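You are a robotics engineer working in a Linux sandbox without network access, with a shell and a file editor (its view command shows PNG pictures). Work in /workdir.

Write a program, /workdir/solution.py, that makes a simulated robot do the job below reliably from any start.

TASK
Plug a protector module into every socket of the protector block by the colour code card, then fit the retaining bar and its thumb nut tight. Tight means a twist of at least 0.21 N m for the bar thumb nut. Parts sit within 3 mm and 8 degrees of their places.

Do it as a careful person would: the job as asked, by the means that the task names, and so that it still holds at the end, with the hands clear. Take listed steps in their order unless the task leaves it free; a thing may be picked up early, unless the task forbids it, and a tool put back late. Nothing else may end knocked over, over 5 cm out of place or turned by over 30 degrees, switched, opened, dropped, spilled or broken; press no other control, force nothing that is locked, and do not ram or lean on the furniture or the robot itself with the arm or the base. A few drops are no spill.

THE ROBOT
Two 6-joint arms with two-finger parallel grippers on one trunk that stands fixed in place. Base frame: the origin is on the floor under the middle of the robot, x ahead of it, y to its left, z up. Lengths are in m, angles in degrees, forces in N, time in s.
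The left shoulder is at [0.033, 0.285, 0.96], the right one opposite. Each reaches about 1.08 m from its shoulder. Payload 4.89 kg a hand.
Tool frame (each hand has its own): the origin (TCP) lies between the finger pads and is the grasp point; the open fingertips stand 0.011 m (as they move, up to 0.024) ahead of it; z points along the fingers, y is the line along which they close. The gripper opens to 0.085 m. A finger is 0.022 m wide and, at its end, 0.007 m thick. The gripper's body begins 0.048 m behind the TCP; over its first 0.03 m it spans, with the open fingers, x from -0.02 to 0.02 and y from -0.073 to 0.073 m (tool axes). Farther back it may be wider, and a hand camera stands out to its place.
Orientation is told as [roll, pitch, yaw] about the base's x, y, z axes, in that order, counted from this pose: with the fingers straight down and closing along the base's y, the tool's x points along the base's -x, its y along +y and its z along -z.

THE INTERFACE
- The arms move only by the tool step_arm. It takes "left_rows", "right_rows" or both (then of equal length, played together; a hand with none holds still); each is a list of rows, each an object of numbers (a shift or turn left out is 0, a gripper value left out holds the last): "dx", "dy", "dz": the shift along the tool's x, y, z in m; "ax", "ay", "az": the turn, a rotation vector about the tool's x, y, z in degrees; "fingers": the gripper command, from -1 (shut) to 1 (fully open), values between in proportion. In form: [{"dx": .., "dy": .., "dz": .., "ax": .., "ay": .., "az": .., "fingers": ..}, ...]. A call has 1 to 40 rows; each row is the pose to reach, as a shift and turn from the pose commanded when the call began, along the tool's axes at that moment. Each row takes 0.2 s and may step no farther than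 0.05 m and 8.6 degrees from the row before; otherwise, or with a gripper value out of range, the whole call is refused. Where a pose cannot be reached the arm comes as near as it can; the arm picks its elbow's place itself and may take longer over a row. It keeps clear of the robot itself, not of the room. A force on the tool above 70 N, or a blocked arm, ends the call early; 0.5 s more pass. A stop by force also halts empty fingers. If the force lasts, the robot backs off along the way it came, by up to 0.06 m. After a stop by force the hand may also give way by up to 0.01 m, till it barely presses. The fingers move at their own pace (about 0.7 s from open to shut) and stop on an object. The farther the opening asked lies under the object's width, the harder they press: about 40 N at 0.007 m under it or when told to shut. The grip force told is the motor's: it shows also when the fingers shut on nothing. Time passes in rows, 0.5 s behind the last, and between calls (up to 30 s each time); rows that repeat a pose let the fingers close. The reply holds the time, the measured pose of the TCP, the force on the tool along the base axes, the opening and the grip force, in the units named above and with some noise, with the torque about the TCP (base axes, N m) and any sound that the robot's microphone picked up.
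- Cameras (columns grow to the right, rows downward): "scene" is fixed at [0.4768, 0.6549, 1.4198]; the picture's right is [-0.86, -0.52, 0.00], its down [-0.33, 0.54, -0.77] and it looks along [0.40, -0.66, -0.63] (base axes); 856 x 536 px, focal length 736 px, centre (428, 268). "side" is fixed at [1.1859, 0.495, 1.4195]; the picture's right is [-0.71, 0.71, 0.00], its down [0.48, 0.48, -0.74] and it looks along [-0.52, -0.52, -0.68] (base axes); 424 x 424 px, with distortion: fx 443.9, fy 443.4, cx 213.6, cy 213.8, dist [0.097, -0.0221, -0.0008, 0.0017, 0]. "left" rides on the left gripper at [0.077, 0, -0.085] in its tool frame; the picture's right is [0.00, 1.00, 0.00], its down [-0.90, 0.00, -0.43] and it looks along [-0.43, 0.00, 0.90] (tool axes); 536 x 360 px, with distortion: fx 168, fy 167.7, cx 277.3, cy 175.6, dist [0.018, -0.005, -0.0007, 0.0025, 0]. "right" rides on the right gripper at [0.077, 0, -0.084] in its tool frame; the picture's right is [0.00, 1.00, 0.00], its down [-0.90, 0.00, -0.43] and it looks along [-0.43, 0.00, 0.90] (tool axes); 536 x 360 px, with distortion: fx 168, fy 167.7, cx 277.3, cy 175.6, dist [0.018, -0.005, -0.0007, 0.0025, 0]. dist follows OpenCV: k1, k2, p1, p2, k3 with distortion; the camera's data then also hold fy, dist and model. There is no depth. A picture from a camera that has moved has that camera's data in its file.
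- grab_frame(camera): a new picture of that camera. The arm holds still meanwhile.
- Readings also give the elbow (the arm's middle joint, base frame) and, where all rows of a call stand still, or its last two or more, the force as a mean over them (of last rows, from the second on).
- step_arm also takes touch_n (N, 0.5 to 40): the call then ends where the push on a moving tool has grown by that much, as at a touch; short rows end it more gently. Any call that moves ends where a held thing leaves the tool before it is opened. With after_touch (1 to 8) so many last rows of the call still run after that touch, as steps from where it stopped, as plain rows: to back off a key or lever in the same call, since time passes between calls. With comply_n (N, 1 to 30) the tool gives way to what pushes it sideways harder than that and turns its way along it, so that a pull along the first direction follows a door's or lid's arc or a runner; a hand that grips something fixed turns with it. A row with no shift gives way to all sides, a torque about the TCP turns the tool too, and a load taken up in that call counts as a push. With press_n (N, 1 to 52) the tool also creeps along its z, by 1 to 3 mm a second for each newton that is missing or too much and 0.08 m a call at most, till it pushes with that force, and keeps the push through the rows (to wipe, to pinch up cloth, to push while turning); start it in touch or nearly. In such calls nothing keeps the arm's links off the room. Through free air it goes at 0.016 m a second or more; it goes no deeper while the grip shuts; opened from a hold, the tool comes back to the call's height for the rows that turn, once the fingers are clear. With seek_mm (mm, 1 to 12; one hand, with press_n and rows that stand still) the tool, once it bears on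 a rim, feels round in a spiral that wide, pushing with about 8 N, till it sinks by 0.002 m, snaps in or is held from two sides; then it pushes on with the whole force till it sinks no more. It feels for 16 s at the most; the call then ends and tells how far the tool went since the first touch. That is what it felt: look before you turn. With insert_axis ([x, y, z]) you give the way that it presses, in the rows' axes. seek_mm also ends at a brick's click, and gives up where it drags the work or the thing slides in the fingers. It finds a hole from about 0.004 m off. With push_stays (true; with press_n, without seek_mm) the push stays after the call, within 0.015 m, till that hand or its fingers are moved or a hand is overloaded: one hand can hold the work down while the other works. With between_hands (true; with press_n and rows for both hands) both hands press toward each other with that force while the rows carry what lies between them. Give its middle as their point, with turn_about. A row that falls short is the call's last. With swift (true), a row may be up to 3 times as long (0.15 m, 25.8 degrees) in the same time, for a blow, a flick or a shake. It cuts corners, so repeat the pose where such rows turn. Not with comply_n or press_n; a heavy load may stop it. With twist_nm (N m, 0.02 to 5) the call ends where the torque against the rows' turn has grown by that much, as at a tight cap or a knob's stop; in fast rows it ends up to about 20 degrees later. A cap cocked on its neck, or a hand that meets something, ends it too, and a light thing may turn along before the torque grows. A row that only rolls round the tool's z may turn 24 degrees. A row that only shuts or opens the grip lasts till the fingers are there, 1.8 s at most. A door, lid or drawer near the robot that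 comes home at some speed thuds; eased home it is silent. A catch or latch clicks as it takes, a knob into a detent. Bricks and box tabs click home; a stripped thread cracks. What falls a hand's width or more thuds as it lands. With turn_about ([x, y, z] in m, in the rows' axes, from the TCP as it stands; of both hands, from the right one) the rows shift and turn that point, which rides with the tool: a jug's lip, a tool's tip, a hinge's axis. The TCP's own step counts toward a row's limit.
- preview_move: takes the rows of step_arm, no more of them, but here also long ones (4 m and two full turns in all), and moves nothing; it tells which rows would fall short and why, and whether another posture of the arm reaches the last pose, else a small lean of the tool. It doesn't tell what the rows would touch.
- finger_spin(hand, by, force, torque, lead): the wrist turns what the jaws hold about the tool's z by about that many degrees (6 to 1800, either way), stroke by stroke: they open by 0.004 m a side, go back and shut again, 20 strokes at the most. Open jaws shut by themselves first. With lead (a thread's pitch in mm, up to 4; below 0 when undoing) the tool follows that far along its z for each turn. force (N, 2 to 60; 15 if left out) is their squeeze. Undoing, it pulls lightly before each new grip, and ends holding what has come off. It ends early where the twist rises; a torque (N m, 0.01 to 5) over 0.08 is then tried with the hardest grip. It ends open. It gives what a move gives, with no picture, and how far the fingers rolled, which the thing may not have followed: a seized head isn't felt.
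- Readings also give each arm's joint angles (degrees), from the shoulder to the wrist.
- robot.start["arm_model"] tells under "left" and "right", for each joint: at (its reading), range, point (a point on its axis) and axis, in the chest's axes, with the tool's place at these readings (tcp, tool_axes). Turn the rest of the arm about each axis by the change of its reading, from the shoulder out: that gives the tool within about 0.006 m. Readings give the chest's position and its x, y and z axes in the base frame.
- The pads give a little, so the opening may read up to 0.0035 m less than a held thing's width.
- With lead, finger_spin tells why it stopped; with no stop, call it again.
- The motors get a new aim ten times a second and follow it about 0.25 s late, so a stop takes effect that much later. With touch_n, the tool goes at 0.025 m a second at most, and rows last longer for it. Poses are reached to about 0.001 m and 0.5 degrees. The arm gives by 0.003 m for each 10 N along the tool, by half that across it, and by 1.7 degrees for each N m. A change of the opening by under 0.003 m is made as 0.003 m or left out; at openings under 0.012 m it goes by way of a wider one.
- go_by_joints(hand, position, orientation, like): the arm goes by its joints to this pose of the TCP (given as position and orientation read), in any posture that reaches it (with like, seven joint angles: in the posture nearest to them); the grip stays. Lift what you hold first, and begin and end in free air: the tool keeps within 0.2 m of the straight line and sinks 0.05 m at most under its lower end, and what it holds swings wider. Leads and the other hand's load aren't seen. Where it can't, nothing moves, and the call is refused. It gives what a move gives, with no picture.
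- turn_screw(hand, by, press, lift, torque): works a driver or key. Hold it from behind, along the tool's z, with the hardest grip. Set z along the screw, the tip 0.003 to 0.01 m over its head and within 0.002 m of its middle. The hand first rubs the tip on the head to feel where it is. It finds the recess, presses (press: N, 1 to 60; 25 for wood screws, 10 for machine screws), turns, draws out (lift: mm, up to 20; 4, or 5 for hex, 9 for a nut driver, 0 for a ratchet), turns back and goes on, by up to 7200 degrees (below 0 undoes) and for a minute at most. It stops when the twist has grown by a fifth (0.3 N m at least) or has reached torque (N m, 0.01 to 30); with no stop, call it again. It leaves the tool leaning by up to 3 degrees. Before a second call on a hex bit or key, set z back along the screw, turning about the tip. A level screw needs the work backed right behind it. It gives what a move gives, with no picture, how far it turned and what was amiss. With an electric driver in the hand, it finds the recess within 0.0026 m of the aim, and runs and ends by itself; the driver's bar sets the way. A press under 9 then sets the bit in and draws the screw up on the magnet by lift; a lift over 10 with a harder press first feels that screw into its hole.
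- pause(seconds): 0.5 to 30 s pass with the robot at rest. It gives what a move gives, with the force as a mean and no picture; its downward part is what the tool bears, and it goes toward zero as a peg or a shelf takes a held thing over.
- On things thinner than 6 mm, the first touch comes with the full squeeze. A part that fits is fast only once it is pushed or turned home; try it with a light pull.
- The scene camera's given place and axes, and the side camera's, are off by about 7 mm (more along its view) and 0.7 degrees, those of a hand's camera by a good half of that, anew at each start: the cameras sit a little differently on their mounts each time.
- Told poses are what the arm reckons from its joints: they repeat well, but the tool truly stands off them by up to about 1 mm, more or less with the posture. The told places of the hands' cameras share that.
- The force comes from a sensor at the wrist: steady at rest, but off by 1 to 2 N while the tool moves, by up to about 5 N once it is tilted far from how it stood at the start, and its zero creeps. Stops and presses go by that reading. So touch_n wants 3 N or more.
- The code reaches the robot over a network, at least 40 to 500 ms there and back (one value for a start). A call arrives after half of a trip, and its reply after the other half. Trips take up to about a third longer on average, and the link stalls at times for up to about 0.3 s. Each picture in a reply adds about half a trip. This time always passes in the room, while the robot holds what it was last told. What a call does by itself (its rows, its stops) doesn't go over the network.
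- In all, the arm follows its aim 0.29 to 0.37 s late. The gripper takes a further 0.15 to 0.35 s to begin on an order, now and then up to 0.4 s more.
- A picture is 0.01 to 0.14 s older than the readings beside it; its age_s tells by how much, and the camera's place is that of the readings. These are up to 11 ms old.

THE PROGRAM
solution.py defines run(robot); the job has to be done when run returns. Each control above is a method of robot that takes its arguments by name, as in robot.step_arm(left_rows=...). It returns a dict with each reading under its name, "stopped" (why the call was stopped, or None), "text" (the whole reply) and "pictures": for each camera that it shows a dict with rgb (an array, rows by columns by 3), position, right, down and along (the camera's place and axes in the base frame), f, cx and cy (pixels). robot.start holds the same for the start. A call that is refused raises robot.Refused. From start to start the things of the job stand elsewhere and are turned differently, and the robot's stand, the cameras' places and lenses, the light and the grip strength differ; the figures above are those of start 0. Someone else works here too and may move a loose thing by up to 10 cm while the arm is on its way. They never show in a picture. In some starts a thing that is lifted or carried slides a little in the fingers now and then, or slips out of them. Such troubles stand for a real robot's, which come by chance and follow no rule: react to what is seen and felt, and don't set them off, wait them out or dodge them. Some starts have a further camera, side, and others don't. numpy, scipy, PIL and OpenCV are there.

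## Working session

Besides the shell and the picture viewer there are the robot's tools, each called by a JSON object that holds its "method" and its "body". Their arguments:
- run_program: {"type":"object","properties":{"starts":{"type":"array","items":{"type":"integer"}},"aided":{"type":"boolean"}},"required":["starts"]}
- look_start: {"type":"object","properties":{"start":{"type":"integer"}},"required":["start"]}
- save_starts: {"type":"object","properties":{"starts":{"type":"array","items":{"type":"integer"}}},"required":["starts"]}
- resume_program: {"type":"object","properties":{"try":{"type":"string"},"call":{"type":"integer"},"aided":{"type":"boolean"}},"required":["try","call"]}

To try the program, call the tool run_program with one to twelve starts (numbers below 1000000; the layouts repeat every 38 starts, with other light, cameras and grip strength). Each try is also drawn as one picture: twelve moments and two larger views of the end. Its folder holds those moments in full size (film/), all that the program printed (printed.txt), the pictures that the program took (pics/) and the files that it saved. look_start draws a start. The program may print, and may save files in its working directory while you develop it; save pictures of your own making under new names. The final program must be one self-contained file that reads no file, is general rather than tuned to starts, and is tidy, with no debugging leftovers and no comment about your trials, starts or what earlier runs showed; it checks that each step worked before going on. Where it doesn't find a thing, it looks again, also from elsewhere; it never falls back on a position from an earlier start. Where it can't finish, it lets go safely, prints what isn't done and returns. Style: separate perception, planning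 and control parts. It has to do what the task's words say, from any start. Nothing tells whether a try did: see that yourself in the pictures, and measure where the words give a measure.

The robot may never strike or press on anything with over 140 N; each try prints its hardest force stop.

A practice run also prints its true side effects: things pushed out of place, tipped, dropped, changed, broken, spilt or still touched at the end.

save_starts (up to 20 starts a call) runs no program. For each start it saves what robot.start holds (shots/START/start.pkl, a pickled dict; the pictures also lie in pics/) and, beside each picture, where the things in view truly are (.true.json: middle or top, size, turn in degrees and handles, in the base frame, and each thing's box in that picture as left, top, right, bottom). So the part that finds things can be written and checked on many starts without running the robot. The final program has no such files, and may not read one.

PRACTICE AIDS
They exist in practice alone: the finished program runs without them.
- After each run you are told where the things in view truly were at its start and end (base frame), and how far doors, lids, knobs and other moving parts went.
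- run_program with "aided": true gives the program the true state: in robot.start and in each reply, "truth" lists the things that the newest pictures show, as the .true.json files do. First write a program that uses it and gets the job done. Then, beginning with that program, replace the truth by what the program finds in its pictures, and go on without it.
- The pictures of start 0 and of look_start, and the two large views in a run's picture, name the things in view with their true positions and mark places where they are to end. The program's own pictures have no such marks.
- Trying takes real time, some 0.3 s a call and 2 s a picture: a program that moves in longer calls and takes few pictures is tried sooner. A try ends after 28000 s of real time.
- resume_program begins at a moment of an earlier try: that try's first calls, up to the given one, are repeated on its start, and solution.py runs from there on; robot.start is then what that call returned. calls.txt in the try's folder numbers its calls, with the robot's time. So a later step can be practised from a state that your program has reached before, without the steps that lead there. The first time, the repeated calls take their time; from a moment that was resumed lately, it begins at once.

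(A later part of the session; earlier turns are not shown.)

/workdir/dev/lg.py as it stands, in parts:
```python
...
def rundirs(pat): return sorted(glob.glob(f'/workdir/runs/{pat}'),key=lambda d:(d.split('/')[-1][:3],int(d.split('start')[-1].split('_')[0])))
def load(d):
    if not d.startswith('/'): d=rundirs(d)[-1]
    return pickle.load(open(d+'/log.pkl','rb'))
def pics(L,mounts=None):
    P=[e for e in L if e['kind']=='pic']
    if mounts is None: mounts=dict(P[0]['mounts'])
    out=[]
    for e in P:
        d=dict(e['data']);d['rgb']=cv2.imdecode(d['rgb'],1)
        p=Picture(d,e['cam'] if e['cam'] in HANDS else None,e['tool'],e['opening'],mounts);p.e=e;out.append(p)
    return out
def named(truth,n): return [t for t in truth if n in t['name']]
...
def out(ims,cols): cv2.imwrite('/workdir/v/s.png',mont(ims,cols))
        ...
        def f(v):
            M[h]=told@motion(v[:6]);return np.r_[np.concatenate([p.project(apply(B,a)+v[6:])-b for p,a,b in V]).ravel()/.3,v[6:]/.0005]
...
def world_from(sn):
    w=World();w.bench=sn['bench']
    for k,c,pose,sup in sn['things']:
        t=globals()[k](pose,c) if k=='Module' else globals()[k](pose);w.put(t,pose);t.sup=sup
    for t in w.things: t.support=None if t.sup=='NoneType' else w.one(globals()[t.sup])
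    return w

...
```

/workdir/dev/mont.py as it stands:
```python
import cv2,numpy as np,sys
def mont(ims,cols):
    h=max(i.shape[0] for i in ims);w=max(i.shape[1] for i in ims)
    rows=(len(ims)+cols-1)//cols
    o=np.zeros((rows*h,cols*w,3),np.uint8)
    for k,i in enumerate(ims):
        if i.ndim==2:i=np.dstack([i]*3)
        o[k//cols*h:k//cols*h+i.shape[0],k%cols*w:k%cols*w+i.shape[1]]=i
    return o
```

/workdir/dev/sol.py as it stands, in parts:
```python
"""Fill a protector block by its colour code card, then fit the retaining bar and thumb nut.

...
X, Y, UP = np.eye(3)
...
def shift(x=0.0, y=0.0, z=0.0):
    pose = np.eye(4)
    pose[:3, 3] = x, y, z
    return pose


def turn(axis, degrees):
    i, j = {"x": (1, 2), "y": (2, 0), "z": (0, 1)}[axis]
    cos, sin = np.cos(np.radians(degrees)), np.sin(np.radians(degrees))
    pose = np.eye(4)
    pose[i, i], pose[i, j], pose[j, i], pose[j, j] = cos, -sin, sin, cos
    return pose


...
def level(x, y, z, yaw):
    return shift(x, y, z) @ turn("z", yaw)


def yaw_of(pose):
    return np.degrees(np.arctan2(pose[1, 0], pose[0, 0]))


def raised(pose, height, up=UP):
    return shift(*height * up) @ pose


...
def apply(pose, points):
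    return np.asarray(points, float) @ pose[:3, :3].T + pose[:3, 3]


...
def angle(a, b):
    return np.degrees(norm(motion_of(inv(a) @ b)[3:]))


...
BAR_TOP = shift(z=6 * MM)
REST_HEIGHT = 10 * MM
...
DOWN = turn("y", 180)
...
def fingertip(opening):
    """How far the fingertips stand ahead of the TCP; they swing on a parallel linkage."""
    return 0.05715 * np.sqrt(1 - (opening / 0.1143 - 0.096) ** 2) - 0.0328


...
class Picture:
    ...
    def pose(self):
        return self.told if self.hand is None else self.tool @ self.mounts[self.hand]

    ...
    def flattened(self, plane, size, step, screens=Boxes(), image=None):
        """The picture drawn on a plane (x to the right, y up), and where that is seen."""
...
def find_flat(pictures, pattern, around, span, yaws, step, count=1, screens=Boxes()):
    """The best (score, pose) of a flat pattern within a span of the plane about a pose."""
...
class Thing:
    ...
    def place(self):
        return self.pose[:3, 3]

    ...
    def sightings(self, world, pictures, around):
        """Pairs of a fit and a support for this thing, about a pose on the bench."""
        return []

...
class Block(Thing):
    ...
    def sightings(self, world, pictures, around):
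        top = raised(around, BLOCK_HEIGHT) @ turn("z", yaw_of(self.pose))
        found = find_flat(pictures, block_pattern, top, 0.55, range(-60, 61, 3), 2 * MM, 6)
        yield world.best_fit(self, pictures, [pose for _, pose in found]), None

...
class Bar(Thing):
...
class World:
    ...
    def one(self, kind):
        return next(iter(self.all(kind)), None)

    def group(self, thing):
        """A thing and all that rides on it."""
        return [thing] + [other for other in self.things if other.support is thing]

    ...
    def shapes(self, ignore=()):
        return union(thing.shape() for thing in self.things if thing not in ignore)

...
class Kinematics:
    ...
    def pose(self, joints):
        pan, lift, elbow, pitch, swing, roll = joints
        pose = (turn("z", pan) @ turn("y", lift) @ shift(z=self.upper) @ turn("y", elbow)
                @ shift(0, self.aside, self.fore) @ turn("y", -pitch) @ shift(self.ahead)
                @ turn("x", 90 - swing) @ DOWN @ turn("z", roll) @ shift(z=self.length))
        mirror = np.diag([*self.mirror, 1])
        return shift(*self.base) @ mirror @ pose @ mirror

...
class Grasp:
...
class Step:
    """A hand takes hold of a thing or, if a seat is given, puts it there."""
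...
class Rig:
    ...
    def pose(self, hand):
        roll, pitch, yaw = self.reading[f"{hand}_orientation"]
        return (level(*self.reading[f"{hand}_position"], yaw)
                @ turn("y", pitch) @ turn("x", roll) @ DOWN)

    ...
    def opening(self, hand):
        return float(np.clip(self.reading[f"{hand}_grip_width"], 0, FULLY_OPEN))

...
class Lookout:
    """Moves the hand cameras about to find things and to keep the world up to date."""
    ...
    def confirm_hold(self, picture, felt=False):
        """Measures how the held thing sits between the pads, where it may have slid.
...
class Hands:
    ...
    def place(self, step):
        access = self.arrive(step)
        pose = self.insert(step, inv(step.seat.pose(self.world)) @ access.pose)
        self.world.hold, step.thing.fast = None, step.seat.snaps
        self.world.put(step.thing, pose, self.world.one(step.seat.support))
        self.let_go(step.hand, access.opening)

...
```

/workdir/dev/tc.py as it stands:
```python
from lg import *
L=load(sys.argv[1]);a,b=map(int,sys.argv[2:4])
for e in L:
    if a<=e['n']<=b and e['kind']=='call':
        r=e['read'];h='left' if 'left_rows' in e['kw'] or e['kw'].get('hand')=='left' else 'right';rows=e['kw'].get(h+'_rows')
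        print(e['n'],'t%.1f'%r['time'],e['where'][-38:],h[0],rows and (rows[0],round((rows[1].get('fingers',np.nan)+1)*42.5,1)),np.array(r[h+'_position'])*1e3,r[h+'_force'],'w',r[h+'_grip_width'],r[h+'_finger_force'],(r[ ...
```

View /workdir/runs/016_start35/film.png

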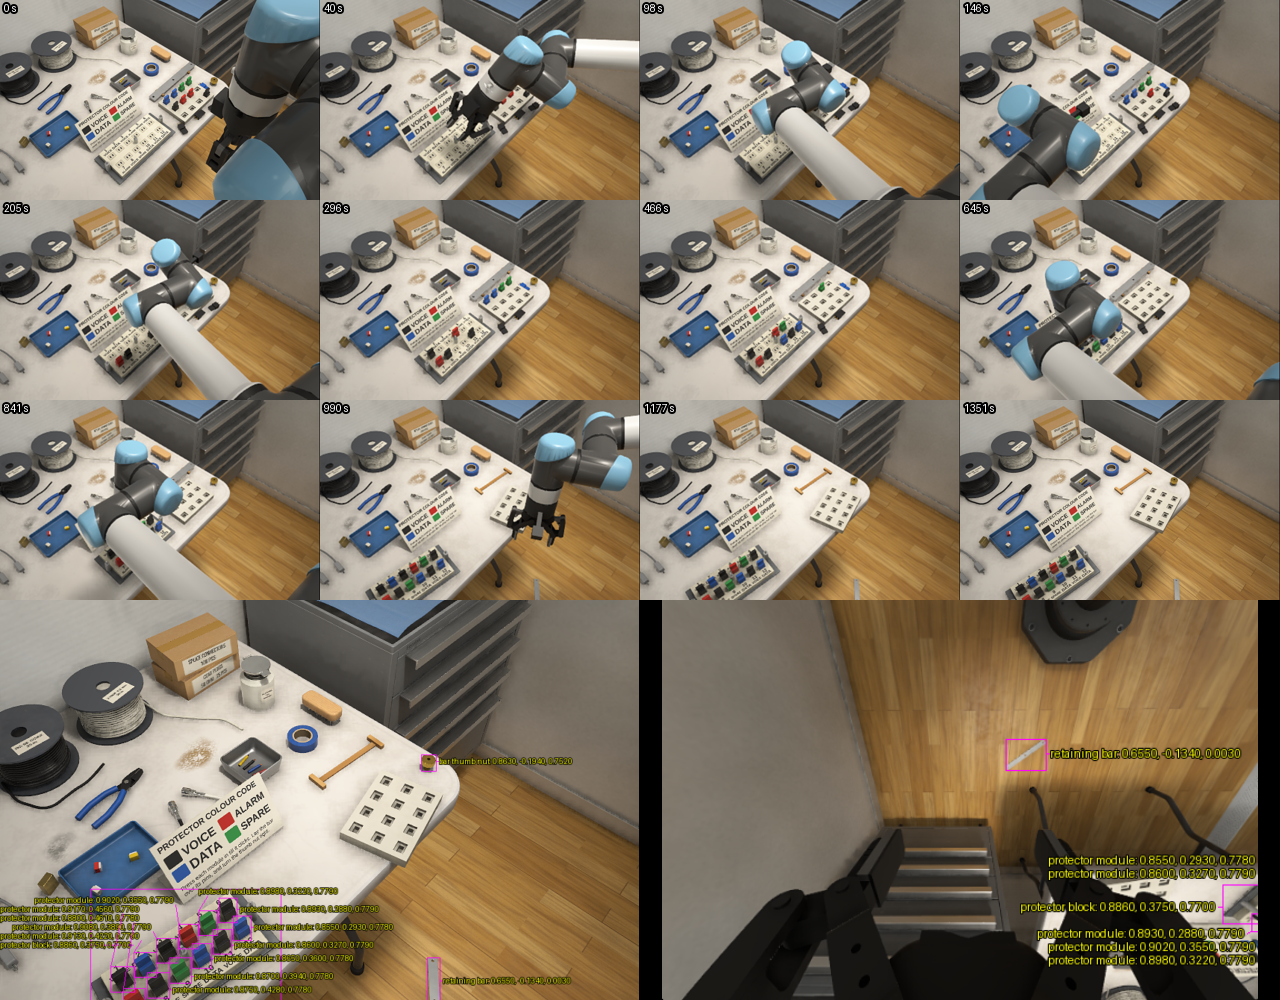

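```bash
cd /workdir/dev; cat > tb.py <<'E'
from lg import *
def tool(r,h):
    a,b,c=r[h+'_orientation'];return level(*r[h+'_position'],c)@turn('y',b)@turn('x',a)@DOWN
for d in rundirs(sys.argv[1]):
    L=load(d);C=[e for e in L if e['kind']=='call']
    for i,e in enumerate(C[:-3]):
        if 'pick>take>grip' in e['where'] and e['read'].get('truth'):
            h='left' if 'left_rows' in e['kw'] else 'right';r=e['read'];b=named(r['truth'],'retaining bar');T=tool(r,h)
            if not(.0265<r[h+'_grip_width']<.033) or not b: continue
            n=named(r['truth'],'nut')
            if n and norm(np.array(n[0]['centre'])-T[:3,3])<.045: continue
            b=b[0];B=level(*b['centre'],b['yaw']);G=inv(B)@T;tip=apply(G,(0,0,fingertip(.028)))*1000
            til=np.degrees(np.arcsin(G[2,0]));rol=np.degrees(np.arcsin(G[2,1]))
            after=[(named(x['read'].get('truth',[]),'retaining bar') or [{'tilt':None}])[0]['tilt'] for x in C[i+1:i+3]]
            r2=C[i+1]['read'];r0=C[i-2]['read']
            print(d[-12:],e['n'],h[0],'bar',b['centre'],'tip',tip.round(1),'tilt %.0f roll %.0f'%(til,rol),'F',r[h+'_finger_force'],after,'dF',np.subtract(r2[h+'_force'],r0[h+'_force']).round(1),'dM',np.subtract(r2[h+'_moment'],r0[h+'_moment']).round(3))
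E
python tb.py '01[2-6]*'; grep -n -B8 -A22 "bar slipped" ../runs/016_start11/out.txt | cut -c1-200
```

```text
s/012_start0 282 r bar [0.917, -0.089, 0.753] tip [110.7   0.2  -7.3] tilt -0 roll 0 F 40.2 [0, 0] dF [-0.3  1.  -2. ] dM [-0.27 -0.04 -0.02]
s/012_start3 286 r bar [0.888, -0.164, 0.753] tip [111.2  -1.4  -7.6] tilt -0 roll -0 F 36.2 [0, 0] dF [ 0.2 -0.2 -1.8] dM [-0.09  0.04 -0.03]
s/012_start4 323 r bar [0.9, -0.16, 0.753] tip [111.6   0.6  -7.3] tilt -0 roll -0 F 25.4 [0, 0] dF [ 0.3 -0.1 -1.6] dM [-0.08  0.02 -0.05]
s/012_start6 304 r bar [1.012, -0.053, 0.753] tip [109.5   0.5  -2.2] tilt 15 roll 16 F 39.1 [4, 5] dF [ 0.8 -0.2 -2.1] dM [-0.05  0.06  0.02]
s/012_start6 319 l bar [0.849, -0.05, 0.763] tip [-109.7    0.5   -8.2] tilt -0 roll -0 F 39.2 [0, 0] dF [ 0.3  0.  -1.8] dM [ 0.14  0.04 -0.02]
s/012_start7 265 r bar [0.902, -0.081, 0.753] tip [110.9   1.2  -7.7] tilt 0 roll -0 F 33.5 [0, 0] dF [-0.5  0.1 -1. ] dM [-0.15 -0.06 -0.02]
s/012_start9 304 r bar [0.903, -0.036, 0.753] tip [111.   -0.3  -8.5] tilt 0 roll -0 F 35.1 [0, 0] dF [-0.1  0.2 -1.1] dM [-0.16  0.01 -0.03]
/012_start12 335 r bar [0.967, -0.184, 0.753] tip [111.   -0.1  -9.9] tilt 0 roll 4 F 29.1 [0, 5] dF [-0.2 -0.1 -1.3] dM [-0.06 -0.01 -0.03]
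/012_start14 355 r bar [0.906, -0.17, 0.753] tip [109.9   0.   -7.7] tilt -0 roll 0 F 28.8 [0, 0] dF [ 0.2 -0.1 -1.8] dM [-0.12  0.02 -0.04]
/012_start19 257 r bar [1.006, -0.001, 0.753] tip [110.8  -0.5   0.5] tilt 28 roll 16 F 36.6 [12, 15] dF [ 0.3  0.  -0.1] dM [-0.07  0.04 -0.01]
/012_start19 276 l bar [0.84, -0.023, 0.763] tip [-110.9   -0.    -2.5] tilt 0 roll 0 F 37.2 [0, 0] dF [ 0.1 -0.4 -1.8] dM [ 0.18 -0.03 -0.01]
/012_start23 355 r bar [0.867, -0.148, 0.753] tip [110.4   1.2  -7.5] tilt -0 roll 0 F 27.4 [0, 3] dF [-0.4 -0.2 -1.9] dM [-0.11 -0.04 -0.02]
/012_start26 319 r bar [1.007, -0.003, 0.753] tip [108.6   0.5  -0.7] tilt 29 roll 13 F 40.8 [13, 15] dF [ 0.1 -0.5 -0.5] dM [-0.01  0.03  0.  ]
/012_start26 338 l bar [0.897, 0.001, 0.763] tip [-111.4    0.2   -7.5] tilt -0 roll 0 F 40.7 [0, 0] dF [ 0.   0.2 -1.8] dM [ 0.09 -0.02 -0.01]
/012_start30 320 r bar [1.015, -0.095, 0.753] tip [111.9   0.2  -4. ] tilt 14 roll 13 F 36.0 [0, 1] dF [ 0.3  0.5 -0.5] dM [-0.24  0.07 -0.03]
/012_start30 334 l bar [0.843, -0.1, 0.763] tip [-110.1    0.1   -7.7] tilt -0 roll -0 F 35.8 [0, 0] dF [-0.6  0.  -1.4] dM [ 0.11 -0.08  0.01]
/013_start49 363 r bar [0.991, -0.176, 0.753] tip [106.    0.2  -6.6] tilt 24 roll -1 F 42.8 [0, 1] dF [-0.5  0.  -1.7] dM [-0.09 -0.05 -0.07]
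/013_start53 268 r bar [0.962, -0.166, 0.753] tip [108.6   0.   -7.9] tilt 12 roll 0 F 38.4 [0, 0] dF [-0.3 -0.3 -1.8] dM [-0.08 -0.04 -0.01]
/013_start55 318 r bar [0.99, -0.159, 0.753] tip [108.9  -0.5  -8.4] tilt 11 roll 1 F 27.4 [0, 1] dF [ 0.1 -0.1 -1.7] dM [-0.1   0.03  0.01]
/013_start57 306 r bar [0.981, 0.001, 0.753] tip [106.1   0.4  -7.7] tilt 24 roll 3 F 40.7 [0, 3] dF [ 0.2 -0.4 -1.5] dM [-0.05  0.05  0.01]
/013_start57 320 r bar [0.922, 0.006, 0.763] tip [107.   -1.3  -3.2] tilt 48 roll 0 F 40.7 [0, 0] dF [ 0.4  0.1 -1.5] dM [-0.1   0.04  0.02]
/013_start59 304 r bar [0.991, -0.029, 0.753] tip [107.2  -0.2  -6.4] tilt 24 roll 1 F 44.8 [0, 1] dF [-0.2  0.2 -1.3] dM [-0.13  0.01 -0.04]
/013_start59 318 l bar [0.844, 0.0, 0.763] tip [-111.1    0.7  -10.2] tilt 0 roll -0 F 44.4 [0, 0] dF [ 0.2 -0.2 -1.4] dM [ 0.14  0.06 -0.02]
/013_start60 301 r bar [0.862, -0.206, 0.753] tip [111.5   1.1 -10.9] tilt -0 roll -0 F 42.4 [0, 0] dF [-0.2  0.9 -1.3] dM [-0.26 -0.06 -0.02]
/013_start65 285 r bar [1.002, -0.17, 0.753] tip [107.5   0.7  -6.5] tilt 24 roll 3 F 39.0 [0, 3] dF [ 0.1  0.1 -2. ] dM [-0.1   0.02 -0.01]
/013_start67 287 l bar [0.854, -0.028, 0.753] tip [-111.4    0.5  -10.3] tilt 0 roll -0 F 31.8 [0, 0] dF [-0.1  0.6 -2.4] dM [ 0.04 -0.03 -0.04]
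/013_start71 420 r bar [0.994, -0.166, 0.753] tip [109.1   0.6  -8.4] tilt 12 roll 3 F 32.7 [0, 3] dF [-0.1 -0.1 -2. ] dM [-0.1   0.   -0.02]
/013_start73 379 r bar [0.978, -0.092, 0.753] tip [108.   -0.2  -4.6] tilt 35 roll 4 F 28.8 [0, 4] dF [-0.1  0.2 -0.8] dM [-0.18 -0.01 -0.03]
/015_start10 554 r bar [0.952, -0.161, 0.753] tip [108.7  -0.9  -8.6] tilt 12 roll -0 F 37.1 [0, 4] dF [ 0.1  0.  -1.1] dM [-0.13  0.04 -0.02]
/015_start18 338 r bar [0.922, -0.167, 0.753] tip [111.1   0.6 -10. ] tilt 0 roll 0 F 25.1 [0, 6] dF [-0.1 -0.6 -1. ] dM [-0.05 -0.01 -0.03]
/015_start25 516 r bar [0.905, -0.1, 0.753] tip [110.1   0.5  -9.9] tilt -0 roll 0 F 27.0 [0, 0] dF [ 0.5 -0.3 -2.9] dM [-0.09  0.07 -0.02]
/015_start32 515 r bar [0.942, -0.013, 0.753] tip [108.4   0.5  -7.4] tilt 24 roll 4 F 31.8 [0, 0] dF [ 0.4 -0.4 -1.1] dM [0.12 0.06 0.03]
/015_start32 532 r bar [0.947, -0.016, 0.753] tip [108.4   0.9  -6.2] tilt 24 roll 4 F 31.7 [0, 3] dF [-0.1  0.2 -2.6] dM [-0.05 -0.01 -0.03]
/015_start32 550 l bar [0.834, 0.216, 0.802] tip [111.    2.3 -14.3] tilt 2 roll 9 F 31.9 [11, 1] dF [-0.2  0.6 -1.8] dM [-0.2  -0.05 -0.05]
/016_start11 335 r bar [0.99, -0.175, 0.753] tip [109.4   1.4  -8.4] tilt 12 roll 4 F 40.1 [0, 0] dF [ 0.3 -0.4 -0.8] dM [ 0.11  0.02 -0.01]
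/016_start11 352 r bar [0.995, -0.178, 0.753] tip [109.    1.   -9.1] tilt 12 roll 3 F 39.7 [0, 4] dF [ 0.5 -0.2 -1.2] dM [-0.08  0.1  -0.02]
/016_start11 369 l bar [0.85, -0.136, 0.763] tip [-108.7   -0.6   -8.2] tilt 12 roll -0 F 40.0 [0, 0] dF [-0.1  0.  -2. ] dM [ 0.09 -0.01 -0.02]
/016_start15 299 r bar [0.963, -0.167, 0.753] tip [109.4  -0.6  -8.9] tilt 12 roll 0 F 41.4 [0, 0] dF [ 0.   0.2 -1.2] dM [-0.11  0.03 -0.03]
/016_start17 321 r bar [0.99, -0.159, 0.753] tip [109.2  -0.1  -7.3] tilt 12 roll 3 F 38.0 [0, 3] dF [ 0.6  0.  -1.5] dM [-0.11  0.11  0.02]
/016_start22 330 r bar [0.863, -0.206, 0.753] tip [110.7  -1.5 -10.7] tilt -0 roll 0 F 39.7 [0, 0] dF [-0.2  0.  -1.5] dM [-0.14 -0.01 -0.02]
/016_start25 250 r bar [0.905, -0.1, 0.753] tip [110.4   0.7 -10.4] tilt 0 roll -0 F 27.5 [0, 0] dF [-1.1 -0.5 -2.1] dM [-0.05 -0.12 -0.01]
/016_start29 296 l bar [0.854, -0.027, 0.753] tip [-110.4   -0.6   -9.8] tilt 0 roll 0 F 35.8 [0, 0] dF [-0.4  0.9 -1.9] dM [ 0.02 -0.04  0.  ]
/016_start31 313 r bar [0.989, -0.122, 0.753] tip [108.1   1.1  -5.4] tilt 24 roll 2 F 29.9 [0, 2] dF [ 0.1 -0.2 -1.7] dM [-0.07  0.03 -0.03]
/016_start34 344 r bar [0.99, -0.164, 0.753] tip [108.4   0.3  -6.7] tilt 24 roll 2 F 26.2 [0, 2] dF [-0.9  0.2 -1.5] dM [-0.15 -0.07 -0.07]
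/016_start35 353 r bar [0.985, -0.093, 0.753] tip [110.6  -0.2  -1.8] tilt 7 roll 8 F 43.6 [13, 14] dF [ 0.  -0.9 -1.3] dM [0.11 0.01 0.02]
016_start100 344 r bar [0.994, -0.171, 0.753] tip [109.    0.8  -8.7] tilt 12 roll 2 F 27.0 [0, 2] dF [-0.5  0.  -2. ] dM [-0.08 -0.04 -0.03]
016_start109 386 r bar [0.994, -0.166, 0.753] tip [109.3   0.6  -7.8] tilt 12 roll 1 F 26.8 [0, 2] dF [-0.4 -0.4 -2. ] dM [-0.04 -0.04 -0.03]
179-   #314 t662 inspected blue module 0.85/103 moved [-0.8  0.4  0.1  0.1  1.4  0.9] err(-0.5 0.1 -0.6 0.5° tilt 0) 1.2
180- #314 t662 route None
181-   #314 t662 shove retaining bar right [-45.  -3.]
182- #329 t696 route retaining bar [ 0.99 -0.17  0.75] R:end+12>block
183-   #331 t709 confirm retaining bar 0.88/97 moved [ 0.2 -0.1  0.   0.   0.   0. ] err(0.4 -0.1 -0.4 0.5° tilt 0)
184-   #334 t715 closed in retaining bar 0.7
185-   #335 t716 took retaining bar 0.3 err(0.4 -0.1 -0.4 0.5° tilt 0)
186-   #336 >perform>pick>withdraw>glide>follow>play stopped in row 6 (right hand): the held thing left the tool; the commanded pose is now the measured one {}
187:Trying again: the retaining bar slipped out of the right hand.
188- #346 t729 route retaining bar [ 0.99 -0.18  0.75] R:end+12>block
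189-   #348 t740 confirm retaining bar 0.87/97 moved [-0.4  0.   0.   0.   0.  -0.1] err(-0.2 0.1 -0.5 -0.4° tilt 0)
190-   #351 t746 closed in retaining bar -0.1
191-   #352 t748 took retaining bar 0.3 err(-0.2 0.1 -0.5 0.6° tilt 0)
192- #353 t750 route retaining bar [ 0.99 -0.18  0.8 ]>block
193-   #355 t753 confirm protector block 0.90/238 moved [-0.9  0.8  0.   0.   0.   0.1] err(-0.1 0.1 -0.2 -0.3° tilt 0)
194-   #355 t753 held retaining bar 0.79/79 moved [ 0.1 -0.1  0.2 -0.   0.   0. ] err(-0.1 0.6 -0.0 -0.4° tilt 4)
195-Trying again: the right hand has no room for the retaining bar.
196- #355 t753 route retaining bar [0.87 0.17 0.83]>shelf L:end+12>block
197-   #357 t756 confirm module holder 0.87/182 moved [-0.4  0.9  0.   0.   0.   0.1] err(-0.3 0.1 -0.2 -0.2° tilt 0)
198-   #360 t762 sunk retaining bar 1.0  (0, 0) err(0.3 -0.3 -0.1 -0.3° tilt 3)
199- #362 t765 route retaining bar [ 0.85 -0.14  0.76] L:end+12>block
200-   #365 t773 confirm module holder 0.81/291 moved [ 0.1 -1.   0.   0.   0.  -0.1] err(-1.3 -0.1 -0.2 -0.4° tilt 0)
201-   #365 t773 confirm retaining bar 0.86/93 moved [ 0.1  0.6  0.  -0.  -0.   0.3] err(-0.7 -0.6 -0.2 -0.1° tilt 0)
202-   #368 t779 closed in retaining bar 0.6
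203-   #369 t780 took retaining bar 0.3 err(-0.7 -0.6 -0.2 -0.1° tilt 0)
204- #370 t782 route retaining bar [ 0.85 -0.14  0.81]>block
205-   #372 t785 confirm protector block 0.86/205 moved [ 0.3 -0.4  0.   0.   0.   0.1] err(-0.5 -0.2 -0.2 -0.2° tilt 0)
206-   #372 t785 held retaining bar 0.75/77 moved [ 0.2  0.5 -1.9  0.1 -1.  -0.3] err(-0.4 -0.3 -1.6 0.3° tilt 0)
207-   #375 t792 sunk retaining bar 0.4  (0, 0) err(-1.0 -0.4 -1.7 -0.2° tilt 1)
208-   #376 t792 held retaining bar 0.87/71 moved [ 0.1  0.  -0.4  0.  -0.1 -0. ] err(-1.0 -0.3 -2.1 -0.2° tilt 1)
209-   #382 t800 confirm protector block 0.78/656 moved [ 0.3 -0.3  0.   0.   0.  -0.1] err(-0.8 -0.6 -0.2 -0.3° tilt 0)
```

```bash
cd /workdir/dev; python tc.py '016*start82' 254 260; cat > tm.py <<'E'
from lg import *
for d in rundirs(sys.argv[1]):
    L=load(d);T=L[0]['start']['truth'];print(d[-12:],'block',named(T,'protector block')[0]['centre'],'minx',min(t['centre'][0] for t in named(T,'protector module')),[np.round(e['read']['left_position'],2).tolist() for e in L if e['kind']=='call' and 'hand_over>take>grip' in e['where']])
E
python tm.py '016*'; python - <<'E'
from lg import *
L=load('016*start82')
for e in L:
    if 255<=e['n']<=260 and e['kind']=='call':
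        r=e['read'];print(e['n'],r['time'],r['right_position'],r['right_orientation'],[(t['centre'],t['tilt']) for t in named(r.get('truth',[]),'protector module') if t['tilt']>3 or t['centre'][2]>.785])
E
```

```text
254 t651.4 form>pick>take>close_in>feel>feel>play r (3, nan) [862.5 -35.9 786. ] [0.1, -0.1, 0.1] w 0.03 0.2  
255 t653.0 er>advance>perform>pick>take>grip>play r (1, 8.0) [862.6 -35.9 786.2] [0.0, 0.0, 0.2] w 0.0199 24.8  
256 t655.2 erform>pick>withdraw>glide>follow>play r (6, nan) [862.9 -35.6 831.3] [0.0, 0.4, -1.5] w 0.0199 24.9  
257 t658.4 orm>hand_over>travel>glide>follow>play r (27, nan) [870.7  12.6 857.4] [-0.7, 0.1, -1.2] w 0.0084 0.1 stopped in row 11 (right hand): the held thing lef 
258 t660.0 over>travel>glide>check_hold>grip>play r (1, 26.0) [870.7  12.6 857.6] [-0.7, 0.3, -1.3] w 0.0264 0.0  thud, thud
259 t661.8 rch>seek>view>travel>glide>follow>play r (4, nan) [870.7  12.4 882.9] [-1.0, 0.2, -1.8] w 0.0264 0.0  
260 t665.2 rch>seek>view>travel>glide>follow>play r (12, 85.0) [867.4  24.6 872.9] [-0.1, -0.4, -1.0] w 0.0848 0.0  
/016_start11 block [0.868, 0.179, 0.77] minx 0.788 [[0.88, 0.05, 0.89], [0.88, 0.05, 0.89], [0.87, 0.06, 0.88]]
/016_start15 block [0.833, 0.105, 0.77] minx 0.745 [[0.83, 0.01, 0.89], [0.82, 0.01, 0.89], [0.84, 0.01, 0.89]]
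/016_start17 block [0.883, 0.105, 0.77] minx 0.789 [[0.88, 0.01, 0.89], [0.88, 0.01, 0.89], [0.88, 0.01, 0.89]]
/016_start22 block [0.733, 0.055, 0.77] minx 0.633 [[0.73, -0.04, 0.89], [0.72, -0.04, 0.89], [0.72, -0.04, 0.89], [0.73, -0.04, 0.89], [0.72, -0.04, 0.89]]
/016_start25 block [0.783, 0.155, 0.77] minx 0.686 [[0.78, 0.05, 0.89], [0.79, 0.05, 0.89]]
/016_start29 block [0.733, 0.255, 0.77] minx 0.633 [[0.73, 0.16, 0.89], [0.73, 0.16, 0.88], [0.73, 0.16, 0.89], [0.72, 0.16, 0.89], [0.72, 0.16, 0.89]]
/016_start31 block [0.883, 0.155, 0.77] minx 0.797 [[0.88, 0.06, 0.89], [0.87, 0.06, 0.89], [0.87, 0.06, 0.89]]
/016_start34 block [0.883, 0.105, 0.77] minx 0.789 [[0.88, 0.04, 0.89], [0.87, 0.04, 0.89]]
/016_start35 block [0.883, 0.205, 0.77] minx 0.792 [[0.88, 0.11, 0.89], [0.88, 0.11, 0.89], [0.88, 0.11, 0.89], [0.87, 0.11, 0.89]]
/016_start82 block [0.864, 0.21, 0.77] minx 0.784 [[0.87, 0.11, 0.89], [0.86, 0.11, 0.89], [0.87, 0.11, 0.89]]
016_start100 block [0.883, 0.105, 0.77] minx 0.796 [[0.89, 0.02, 0.89], [0.87, 0.02, 0.89], [0.89, 0.02, 0.89]]
016_start109 block [0.883, 0.105, 0.77] minx 0.8 [[0.88, 0.01, 0.89], [0.88, 0.01, 0.89], [0.87, 0.01, 0.89], [0.87, 0.01, 0.89], [0.88, 0.01, 0.89]]
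255 653.0 [0.8626, -0.0359, 0.7862] [-0.1, 0.3, -91.9] [([0.862, -0.05, 0.768], 90), ([0.959, -0.036, 0.748], 90)]
256 655.2 [0.8629, -0.0356, 0.8313] [-0.1, 0.3, -91.9] [([0.863, -0.05, 0.813], 90), ([0.959, -0.036, 0.748], 90)]
257 658.4 [0.8707, 0.0126, 0.8574] [16.9, 6.2, -20.3] [([0.75, 0.052, 0.651], 141), ([0.959, -0.036, 0.748], 90)]
258 660.0 [0.8707, 0.0126, 0.8576] [16.9, 6.2, -20.3] [([0.588, 0.565, 0.008], 90), ([0.959, -0.036, 0.748], 90)]
259 661.8 [0.8707, 0.0124, 0.8829] [16.9, 6.2, -20.3] [([0.588, 0.565, 0.008], 90), ([0.959, -0.036, 0.748], 90)]
260 665.2 [0.8674, 0.0246, 0.8729] [0.0, 11.7, -90.1] [([0.588, 0.565, 0.008], 90), ([0.959, -0.036, 0.748], 90)]
```

View /workdir/runs/016_start82/film.png

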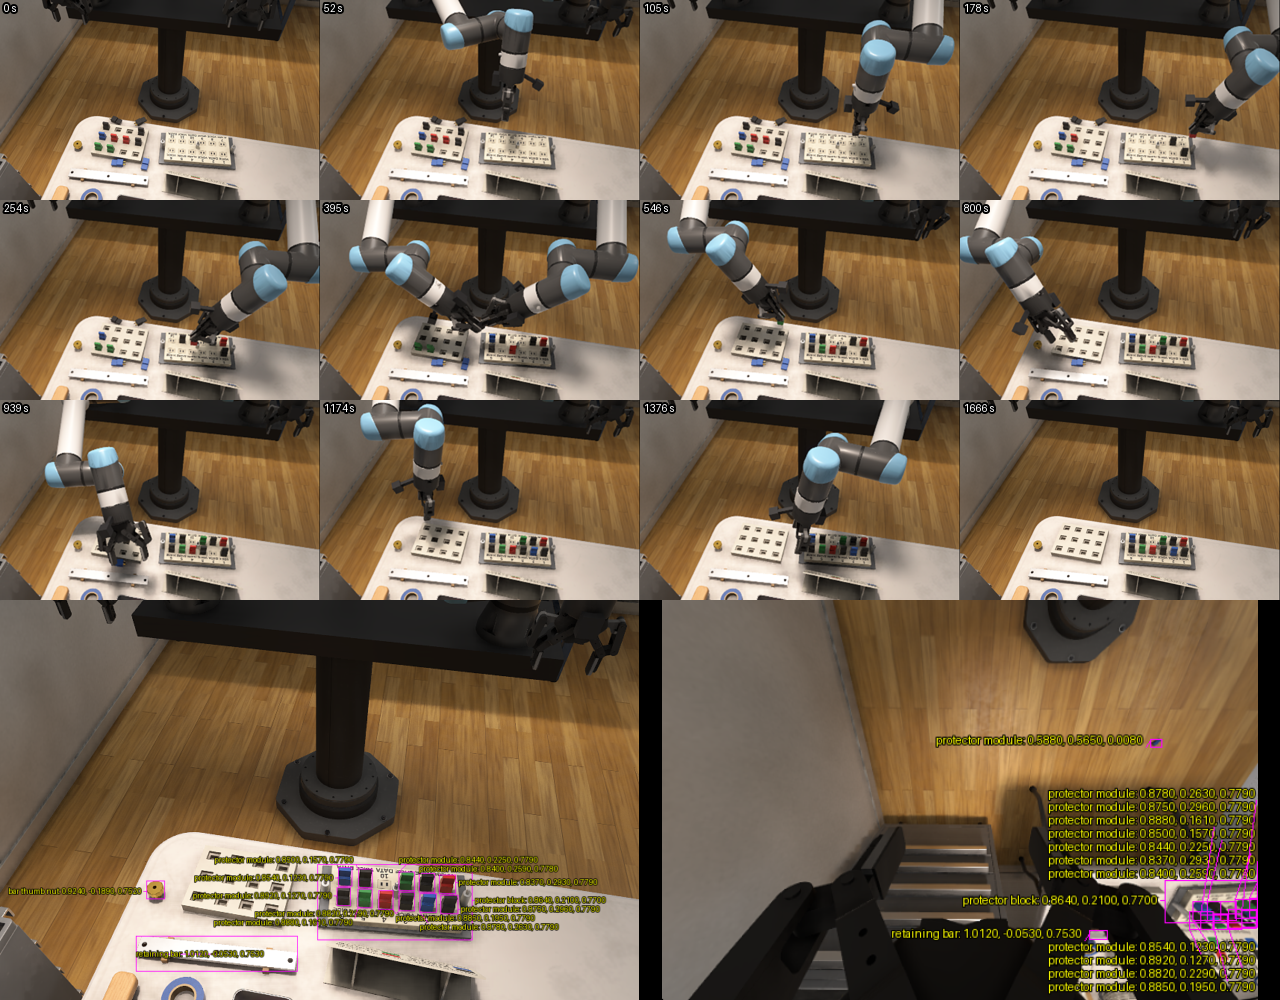

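```bash
cd /workdir/dev; cat > tb2.py <<'E'
from lg import *
import types
for d in rundirs('01[236]*'):
    L=load(d);E=[e for e in L if e['kind']=='pic' and e.get('world') and e['world']['hold'] and e['world']['hold'][0][0]=='Bar']
    for e in E[:1]:
        p=pics([e],e['mounts'])[0];w=world_from(e['world']);(k,c,pose,sup),hand,style,tool,width=e['world']['hold'];b=Bar(pose)
        w.hold=Step(b,hand,Grasp(style,tool.copy(),UP,width,0,True));import sol;R=[];sol.note=lambda *a:R.append(a[2])
        Lookout.confirm_hold(types.SimpleNamespace(world=w),p);f=R[0]
        print(d[-12:],e['n'],'%.2f/%d'%(f.score,f.count),'turn %.1f'%angle(f.pose,pose),'model tilt %.0f'%np.degrees(np.arccos(pose[2,2])),'true',[t['tilt'] for t in named(e['truth'],'retaining')])
E
cat > tb3.py <<'E'
from lg import *
for d in rundirs('01[356]*'):
    L=load(d);P=[e for e in L if e['kind']=='pic']
    isb=lambda e:e['world']['missing'] and e['world']['missing'][0][0]=='Bar' and len(e['world']['missing'])==1
    for i,e in enumerate(P[:-1]):
        if isb(e) and not isb(P[i+1]) and not isb(P[i-4]):
            Q=pics(P[i-3:i+1],e['mounts']);w=world_from(e['world']);b=Bar(e['world']['missing'][0][2]);b.tumbled=True
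            r=w.one(Rest)
            if r and r.sup=='Bar': r.support=b
            t0=time.time();S=[f for f,_ in b.sightings(w,Q,shift(*b.place[:2],w.bench))];T=named(e['truth'],'retaining')[0]
            print(d[-12:],e['n'],'true tilt',T['tilt'],T['centre'][2],*['| %.2f tilt %.1f %s'%(f.score,np.degrees(np.arccos(min(1,f.pose[2,2]))),((apply(f.pose,(0,0,.003))-T['centre'])*1e3).round(1)) for f in S],'%.0fs'%(time.time()-t0),flush=True)
E
python tb2.py & python tb3.py > /tmp/tb3.txt; wait; cat /tmp/tb3.txt
```

```text
s/012_start6 307 0.80/89 turn 5.9 model tilt 0 true [5]
/012_start19 260 0.52/82 turn 6.9 model tilt 0 true [15]
/012_start26 322 0.50/88 turn 0.6 model tilt 1 true [15]
/012_start30 323 0.83/78 turn 0.2 model tilt 0 true [1]
/013_start49 366 0.88/87 turn 0.4 model tilt 0 true [1]
/013_start53 271 0.79/77 turn 0.8 model tilt 0 true [0]
/013_start55 321 0.78/77 turn 0.1 model tilt 0 true [1]
/013_start57 309 0.84/87 turn 0.1 model tilt 0 true [3]
/013_start59 307 0.82/87 turn 0.8 model tilt 0 true [1]
/013_start60 304 0.71/75 turn 1.1 model tilt 0 true [0]
/013_start65 288 0.94/85 turn 0.2 model tilt 0 true [3]
/013_start67 290 0.77/73 turn 0.3 model tilt 0 true [0]
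/013_start71 423 0.80/77 turn 3.2 model tilt 0 true [3]
/013_start73 382 0.90/99 turn 0.5 model tilt 0 true [4]
/016_start11 355 0.79/79 turn 0.1 model tilt 0 true [4]
/016_start15 302 0.76/77 turn 0.5 model tilt 0 true [0]
/016_start17 324 0.78/75 turn 0.2 model tilt 0 true [3]
/016_start22 333 0.77/69 turn 0.7 model tilt 0 true [0]
/016_start25 253 0.76/59 turn 0.9 model tilt 0 true [0]
/016_start29 299 0.75/69 turn 0.9 model tilt 0 true [0]
/016_start31 316 0.89/85 turn 0.2 model tilt 0 true [2]
/016_start34 347 0.94/89 turn 0.3 model tilt 0 true [2]
/016_start35 356 0.42/79 turn 3.8 model tilt 0 true [14]
016_start100 347 0.73/77 turn 0.6 model tilt 0 true [2]
016_start109 389 0.79/77 turn 0.3 model tilt 0 true [2]
/013_start49 357 true tilt 0 0.753 | 0.75 tilt 0.8 [-0.1  1.4  0.2] | 0.31 tilt 0.0 [-209.6   25.     0.4] | 0.33 tilt 0.0 [-218.3   26.6   -9.6] 24s
/013_start55 312 true tilt 0 0.753 | 0.84 tilt 1.7 [ 0.2  0.2 -0.9] | 0.27 tilt 0.0 [-208.3   37.5   -0.1] | 0.31 tilt 0.0 [ 155.6 -184.2  -10.1] 18s
/013_start57 300 true tilt 0 0.753 | 0.82 tilt 2.8 [ 0.3  1.4 -0.9] | 0.26 tilt 0.0 [ 190.9 -185.6   -0.3] | 0.32 tilt 0.0 [ 202.8 -192.9  -10.3] 17s
/013_start59 298 true tilt 0 0.753 | 0.80 tilt 1.4 [ 0.3 -0.   0.3] | 0.28 tilt 0.0 [ 177.8 -159.7    1.1] | 0.32 tilt 0.0 [ 176.  -164.8   -8.9] 18s
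/013_start65 279 true tilt 0 0.753 | 0.85 tilt 2.7 [0.1 1.6 0.2] | 0.34 tilt 0.0 [-219.5   43.4    0.5] | 0.38 tilt 0.0 [-228.7   64.3   -9.5] 20s
/013_start71 414 true tilt 0 0.753 | 0.87 tilt 3.4 [ 0.2 -0.3  0.4] | 0.28 tilt 0.0 [-211.9   39.9    0.2] | 0.30 tilt 0.0 [-220.7   27.5   -9.8] 19s
/013_start73 373 true tilt 0 0.753 | 0.75 tilt 3.9 [ 0.3  0.2 -0.4] | 0.31 tilt 0.0 [-196.4  158.9    0.5] | 0.32 tilt 0.0 [-204.2  174.8   -9.5] 19s
/015_start32 509 true tilt 0 0.753 | 0.83 tilt 3.6 [-0.2 -0.  -0.2] | 0.36 tilt 0.0 [-210.6    7.     0.5] | 0.35 tilt 0.0 [-219.    23.9   -9.5] 18s
/015_start32 526 true tilt 0 0.753 | 0.73 tilt 3.8 [ 0.4 -0.1 -0. ] | 0.36 tilt 0.0 [-214.5   75.4    0.5] | 0.36 tilt 0.0 [-223.    30.5   -9.5] 16s
/015_start32 544 true tilt 11 0.802 | 0.87 tilt 9.7 [ 0.2 -0.4  0.6] | 0.42 tilt 0.0 [-47.3  41.9 -48.5] | 0.66 tilt 0.0 [-47.3  38.7 -58.5] 12s
/016_start11 329 true tilt 0 0.753 | 0.84 tilt 3.3 [ 0.5  0.1 -0.4] | 0.34 tilt 0.0 [-209.    45.    -0.2] | 0.37 tilt 0.0 [-217.3   98.8  -10.2] 17s
/016_start11 346 true tilt 0 0.753 | 0.74 tilt 3.8 [-0.2  0.5 -0.5] | 0.30 tilt 0.0 [-214.6  143.4   -0.2] | 0.36 tilt 0.0 [-223.2   22.8  -10.2] 18s
/016_start17 315 true tilt 0 0.753 | 0.87 tilt 3.2 [ 0.8 -0.6  0.3] | 0.28 tilt 0.0 [-207.4   16.4    0.8] | 0.29 tilt 0.0 [-216.5   10.4   -9.2] 19s
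/016_start31 307 true tilt 0 0.753 | 0.80 tilt 2.1 [0.1 0.5 0.4] | 0.28 tilt 0.0 [-208.1   52.1    0.7] | 0.33 tilt 0.0 [-217.1   29.8   -9.3] 20s
/016_start34 338 true tilt 0 0.753 | 0.84 tilt 1.7 [ 0.1  0.1 -0. ] | 0.33 tilt 0.0 [-209.4   17.3   -0.2] | 0.33 tilt 0.0 [-217.8   41.6  -10.2] 16s
/016_start35 347 true tilt 0 0.753 | 0.75 tilt 7.6 [ 0.1  0.3 -1.6] | 0.74 tilt 0.0 [-0.4  0.2 -0.3] | 0.28 tilt 0.0 [-212.1  178.4  -10.3] 18s
016_start100 338 true tilt 0 0.753 | 0.81 tilt 2.5 [-0.2  0.2  0.1] | 0.31 tilt 0.0 [-212.5   41.4    0.4] | 0.33 tilt 0.0 [-221.3   68.    -9.6] 16s
016_start109 380 true tilt 0 0.753 | 0.84 tilt 1.4 [ 0.2 -1.4  0.1] | 0.30 tilt 0.0 [-211.9   39.     0.7] | 0.33 tilt 0.0 [-220.5   73.3   -9.3] 17s
```

```bash
cd /workdir/dev; cat > tb4.py <<'E'
from lg import *
ims=[]
for run,n in (('016*start17',315),('016*start35',347)):
    L=load(run);P=[e for e in L if e['kind']=='pic' and e['n']<=n][-4:];e=P[-1]
    Q=pics(P,e['mounts']);w=world_from(e['world']);b=Bar(e['world']['missing'][0][2]);r=w.one(Rest);print(r.sup);r.support=b
    A=raised(shift(*b.place[:2],w.bench),REST_HEIGHT)@BAR_TOP
    F=find_flat(Q,bar_pattern,A,.6,range(0,180,2),.002,8,w.shapes(w.group(b)));print(named(e['truth'],'retaining')[0]['centre'],[(round(s,2),p[:2,3],round(yaw_of(p))) for s,p in F])
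    for p in Q:
        f,s=p.flattened(A,(.6,.6),.002,w.shapes(w.group(b)),p.rgb);ims.append(np.clip(f*(0.3+.7*s[...,None]),0,255).astype(np.uint8)[...,::-1])
out(ims,4)
E
python tb4.py
```

```text
Bar
[0.99, -0.159, 0.753] [(0.75, array([ 0.782, -0.141]), 90), (0.73, array([ 1.142, -0.337]), 178), (0.73, array([ 1.166, -0.337]), 178), (0.72, array([0.782, 0.019]), 90), (0.7, array([ 0.782, -0.035]), 90), (0.7, array([ 1.044, -0.335]), 2), (0.7, array([ 0.782, -0.123]), 90), (0.69, array([ 1.098, -0.337]), 178)]
Bar
[0.985, -0.093, 0.753] [(0.75, array([ 0.985, -0.093]), 86), (0.74, array([0.779, 0.083]), 90), (0.71, array([ 1.153, -0.239]), 178), (0.7, array([0.779, 0.057]), 90), (0.69, array([ 1.131, -0.239]), 178), (0.67, array([0.779, 0.025]), 90), (0.66, array([ 1.113, -0.239]), 178), (0.66, array([ 0.779, -0.065]), 90)]
```

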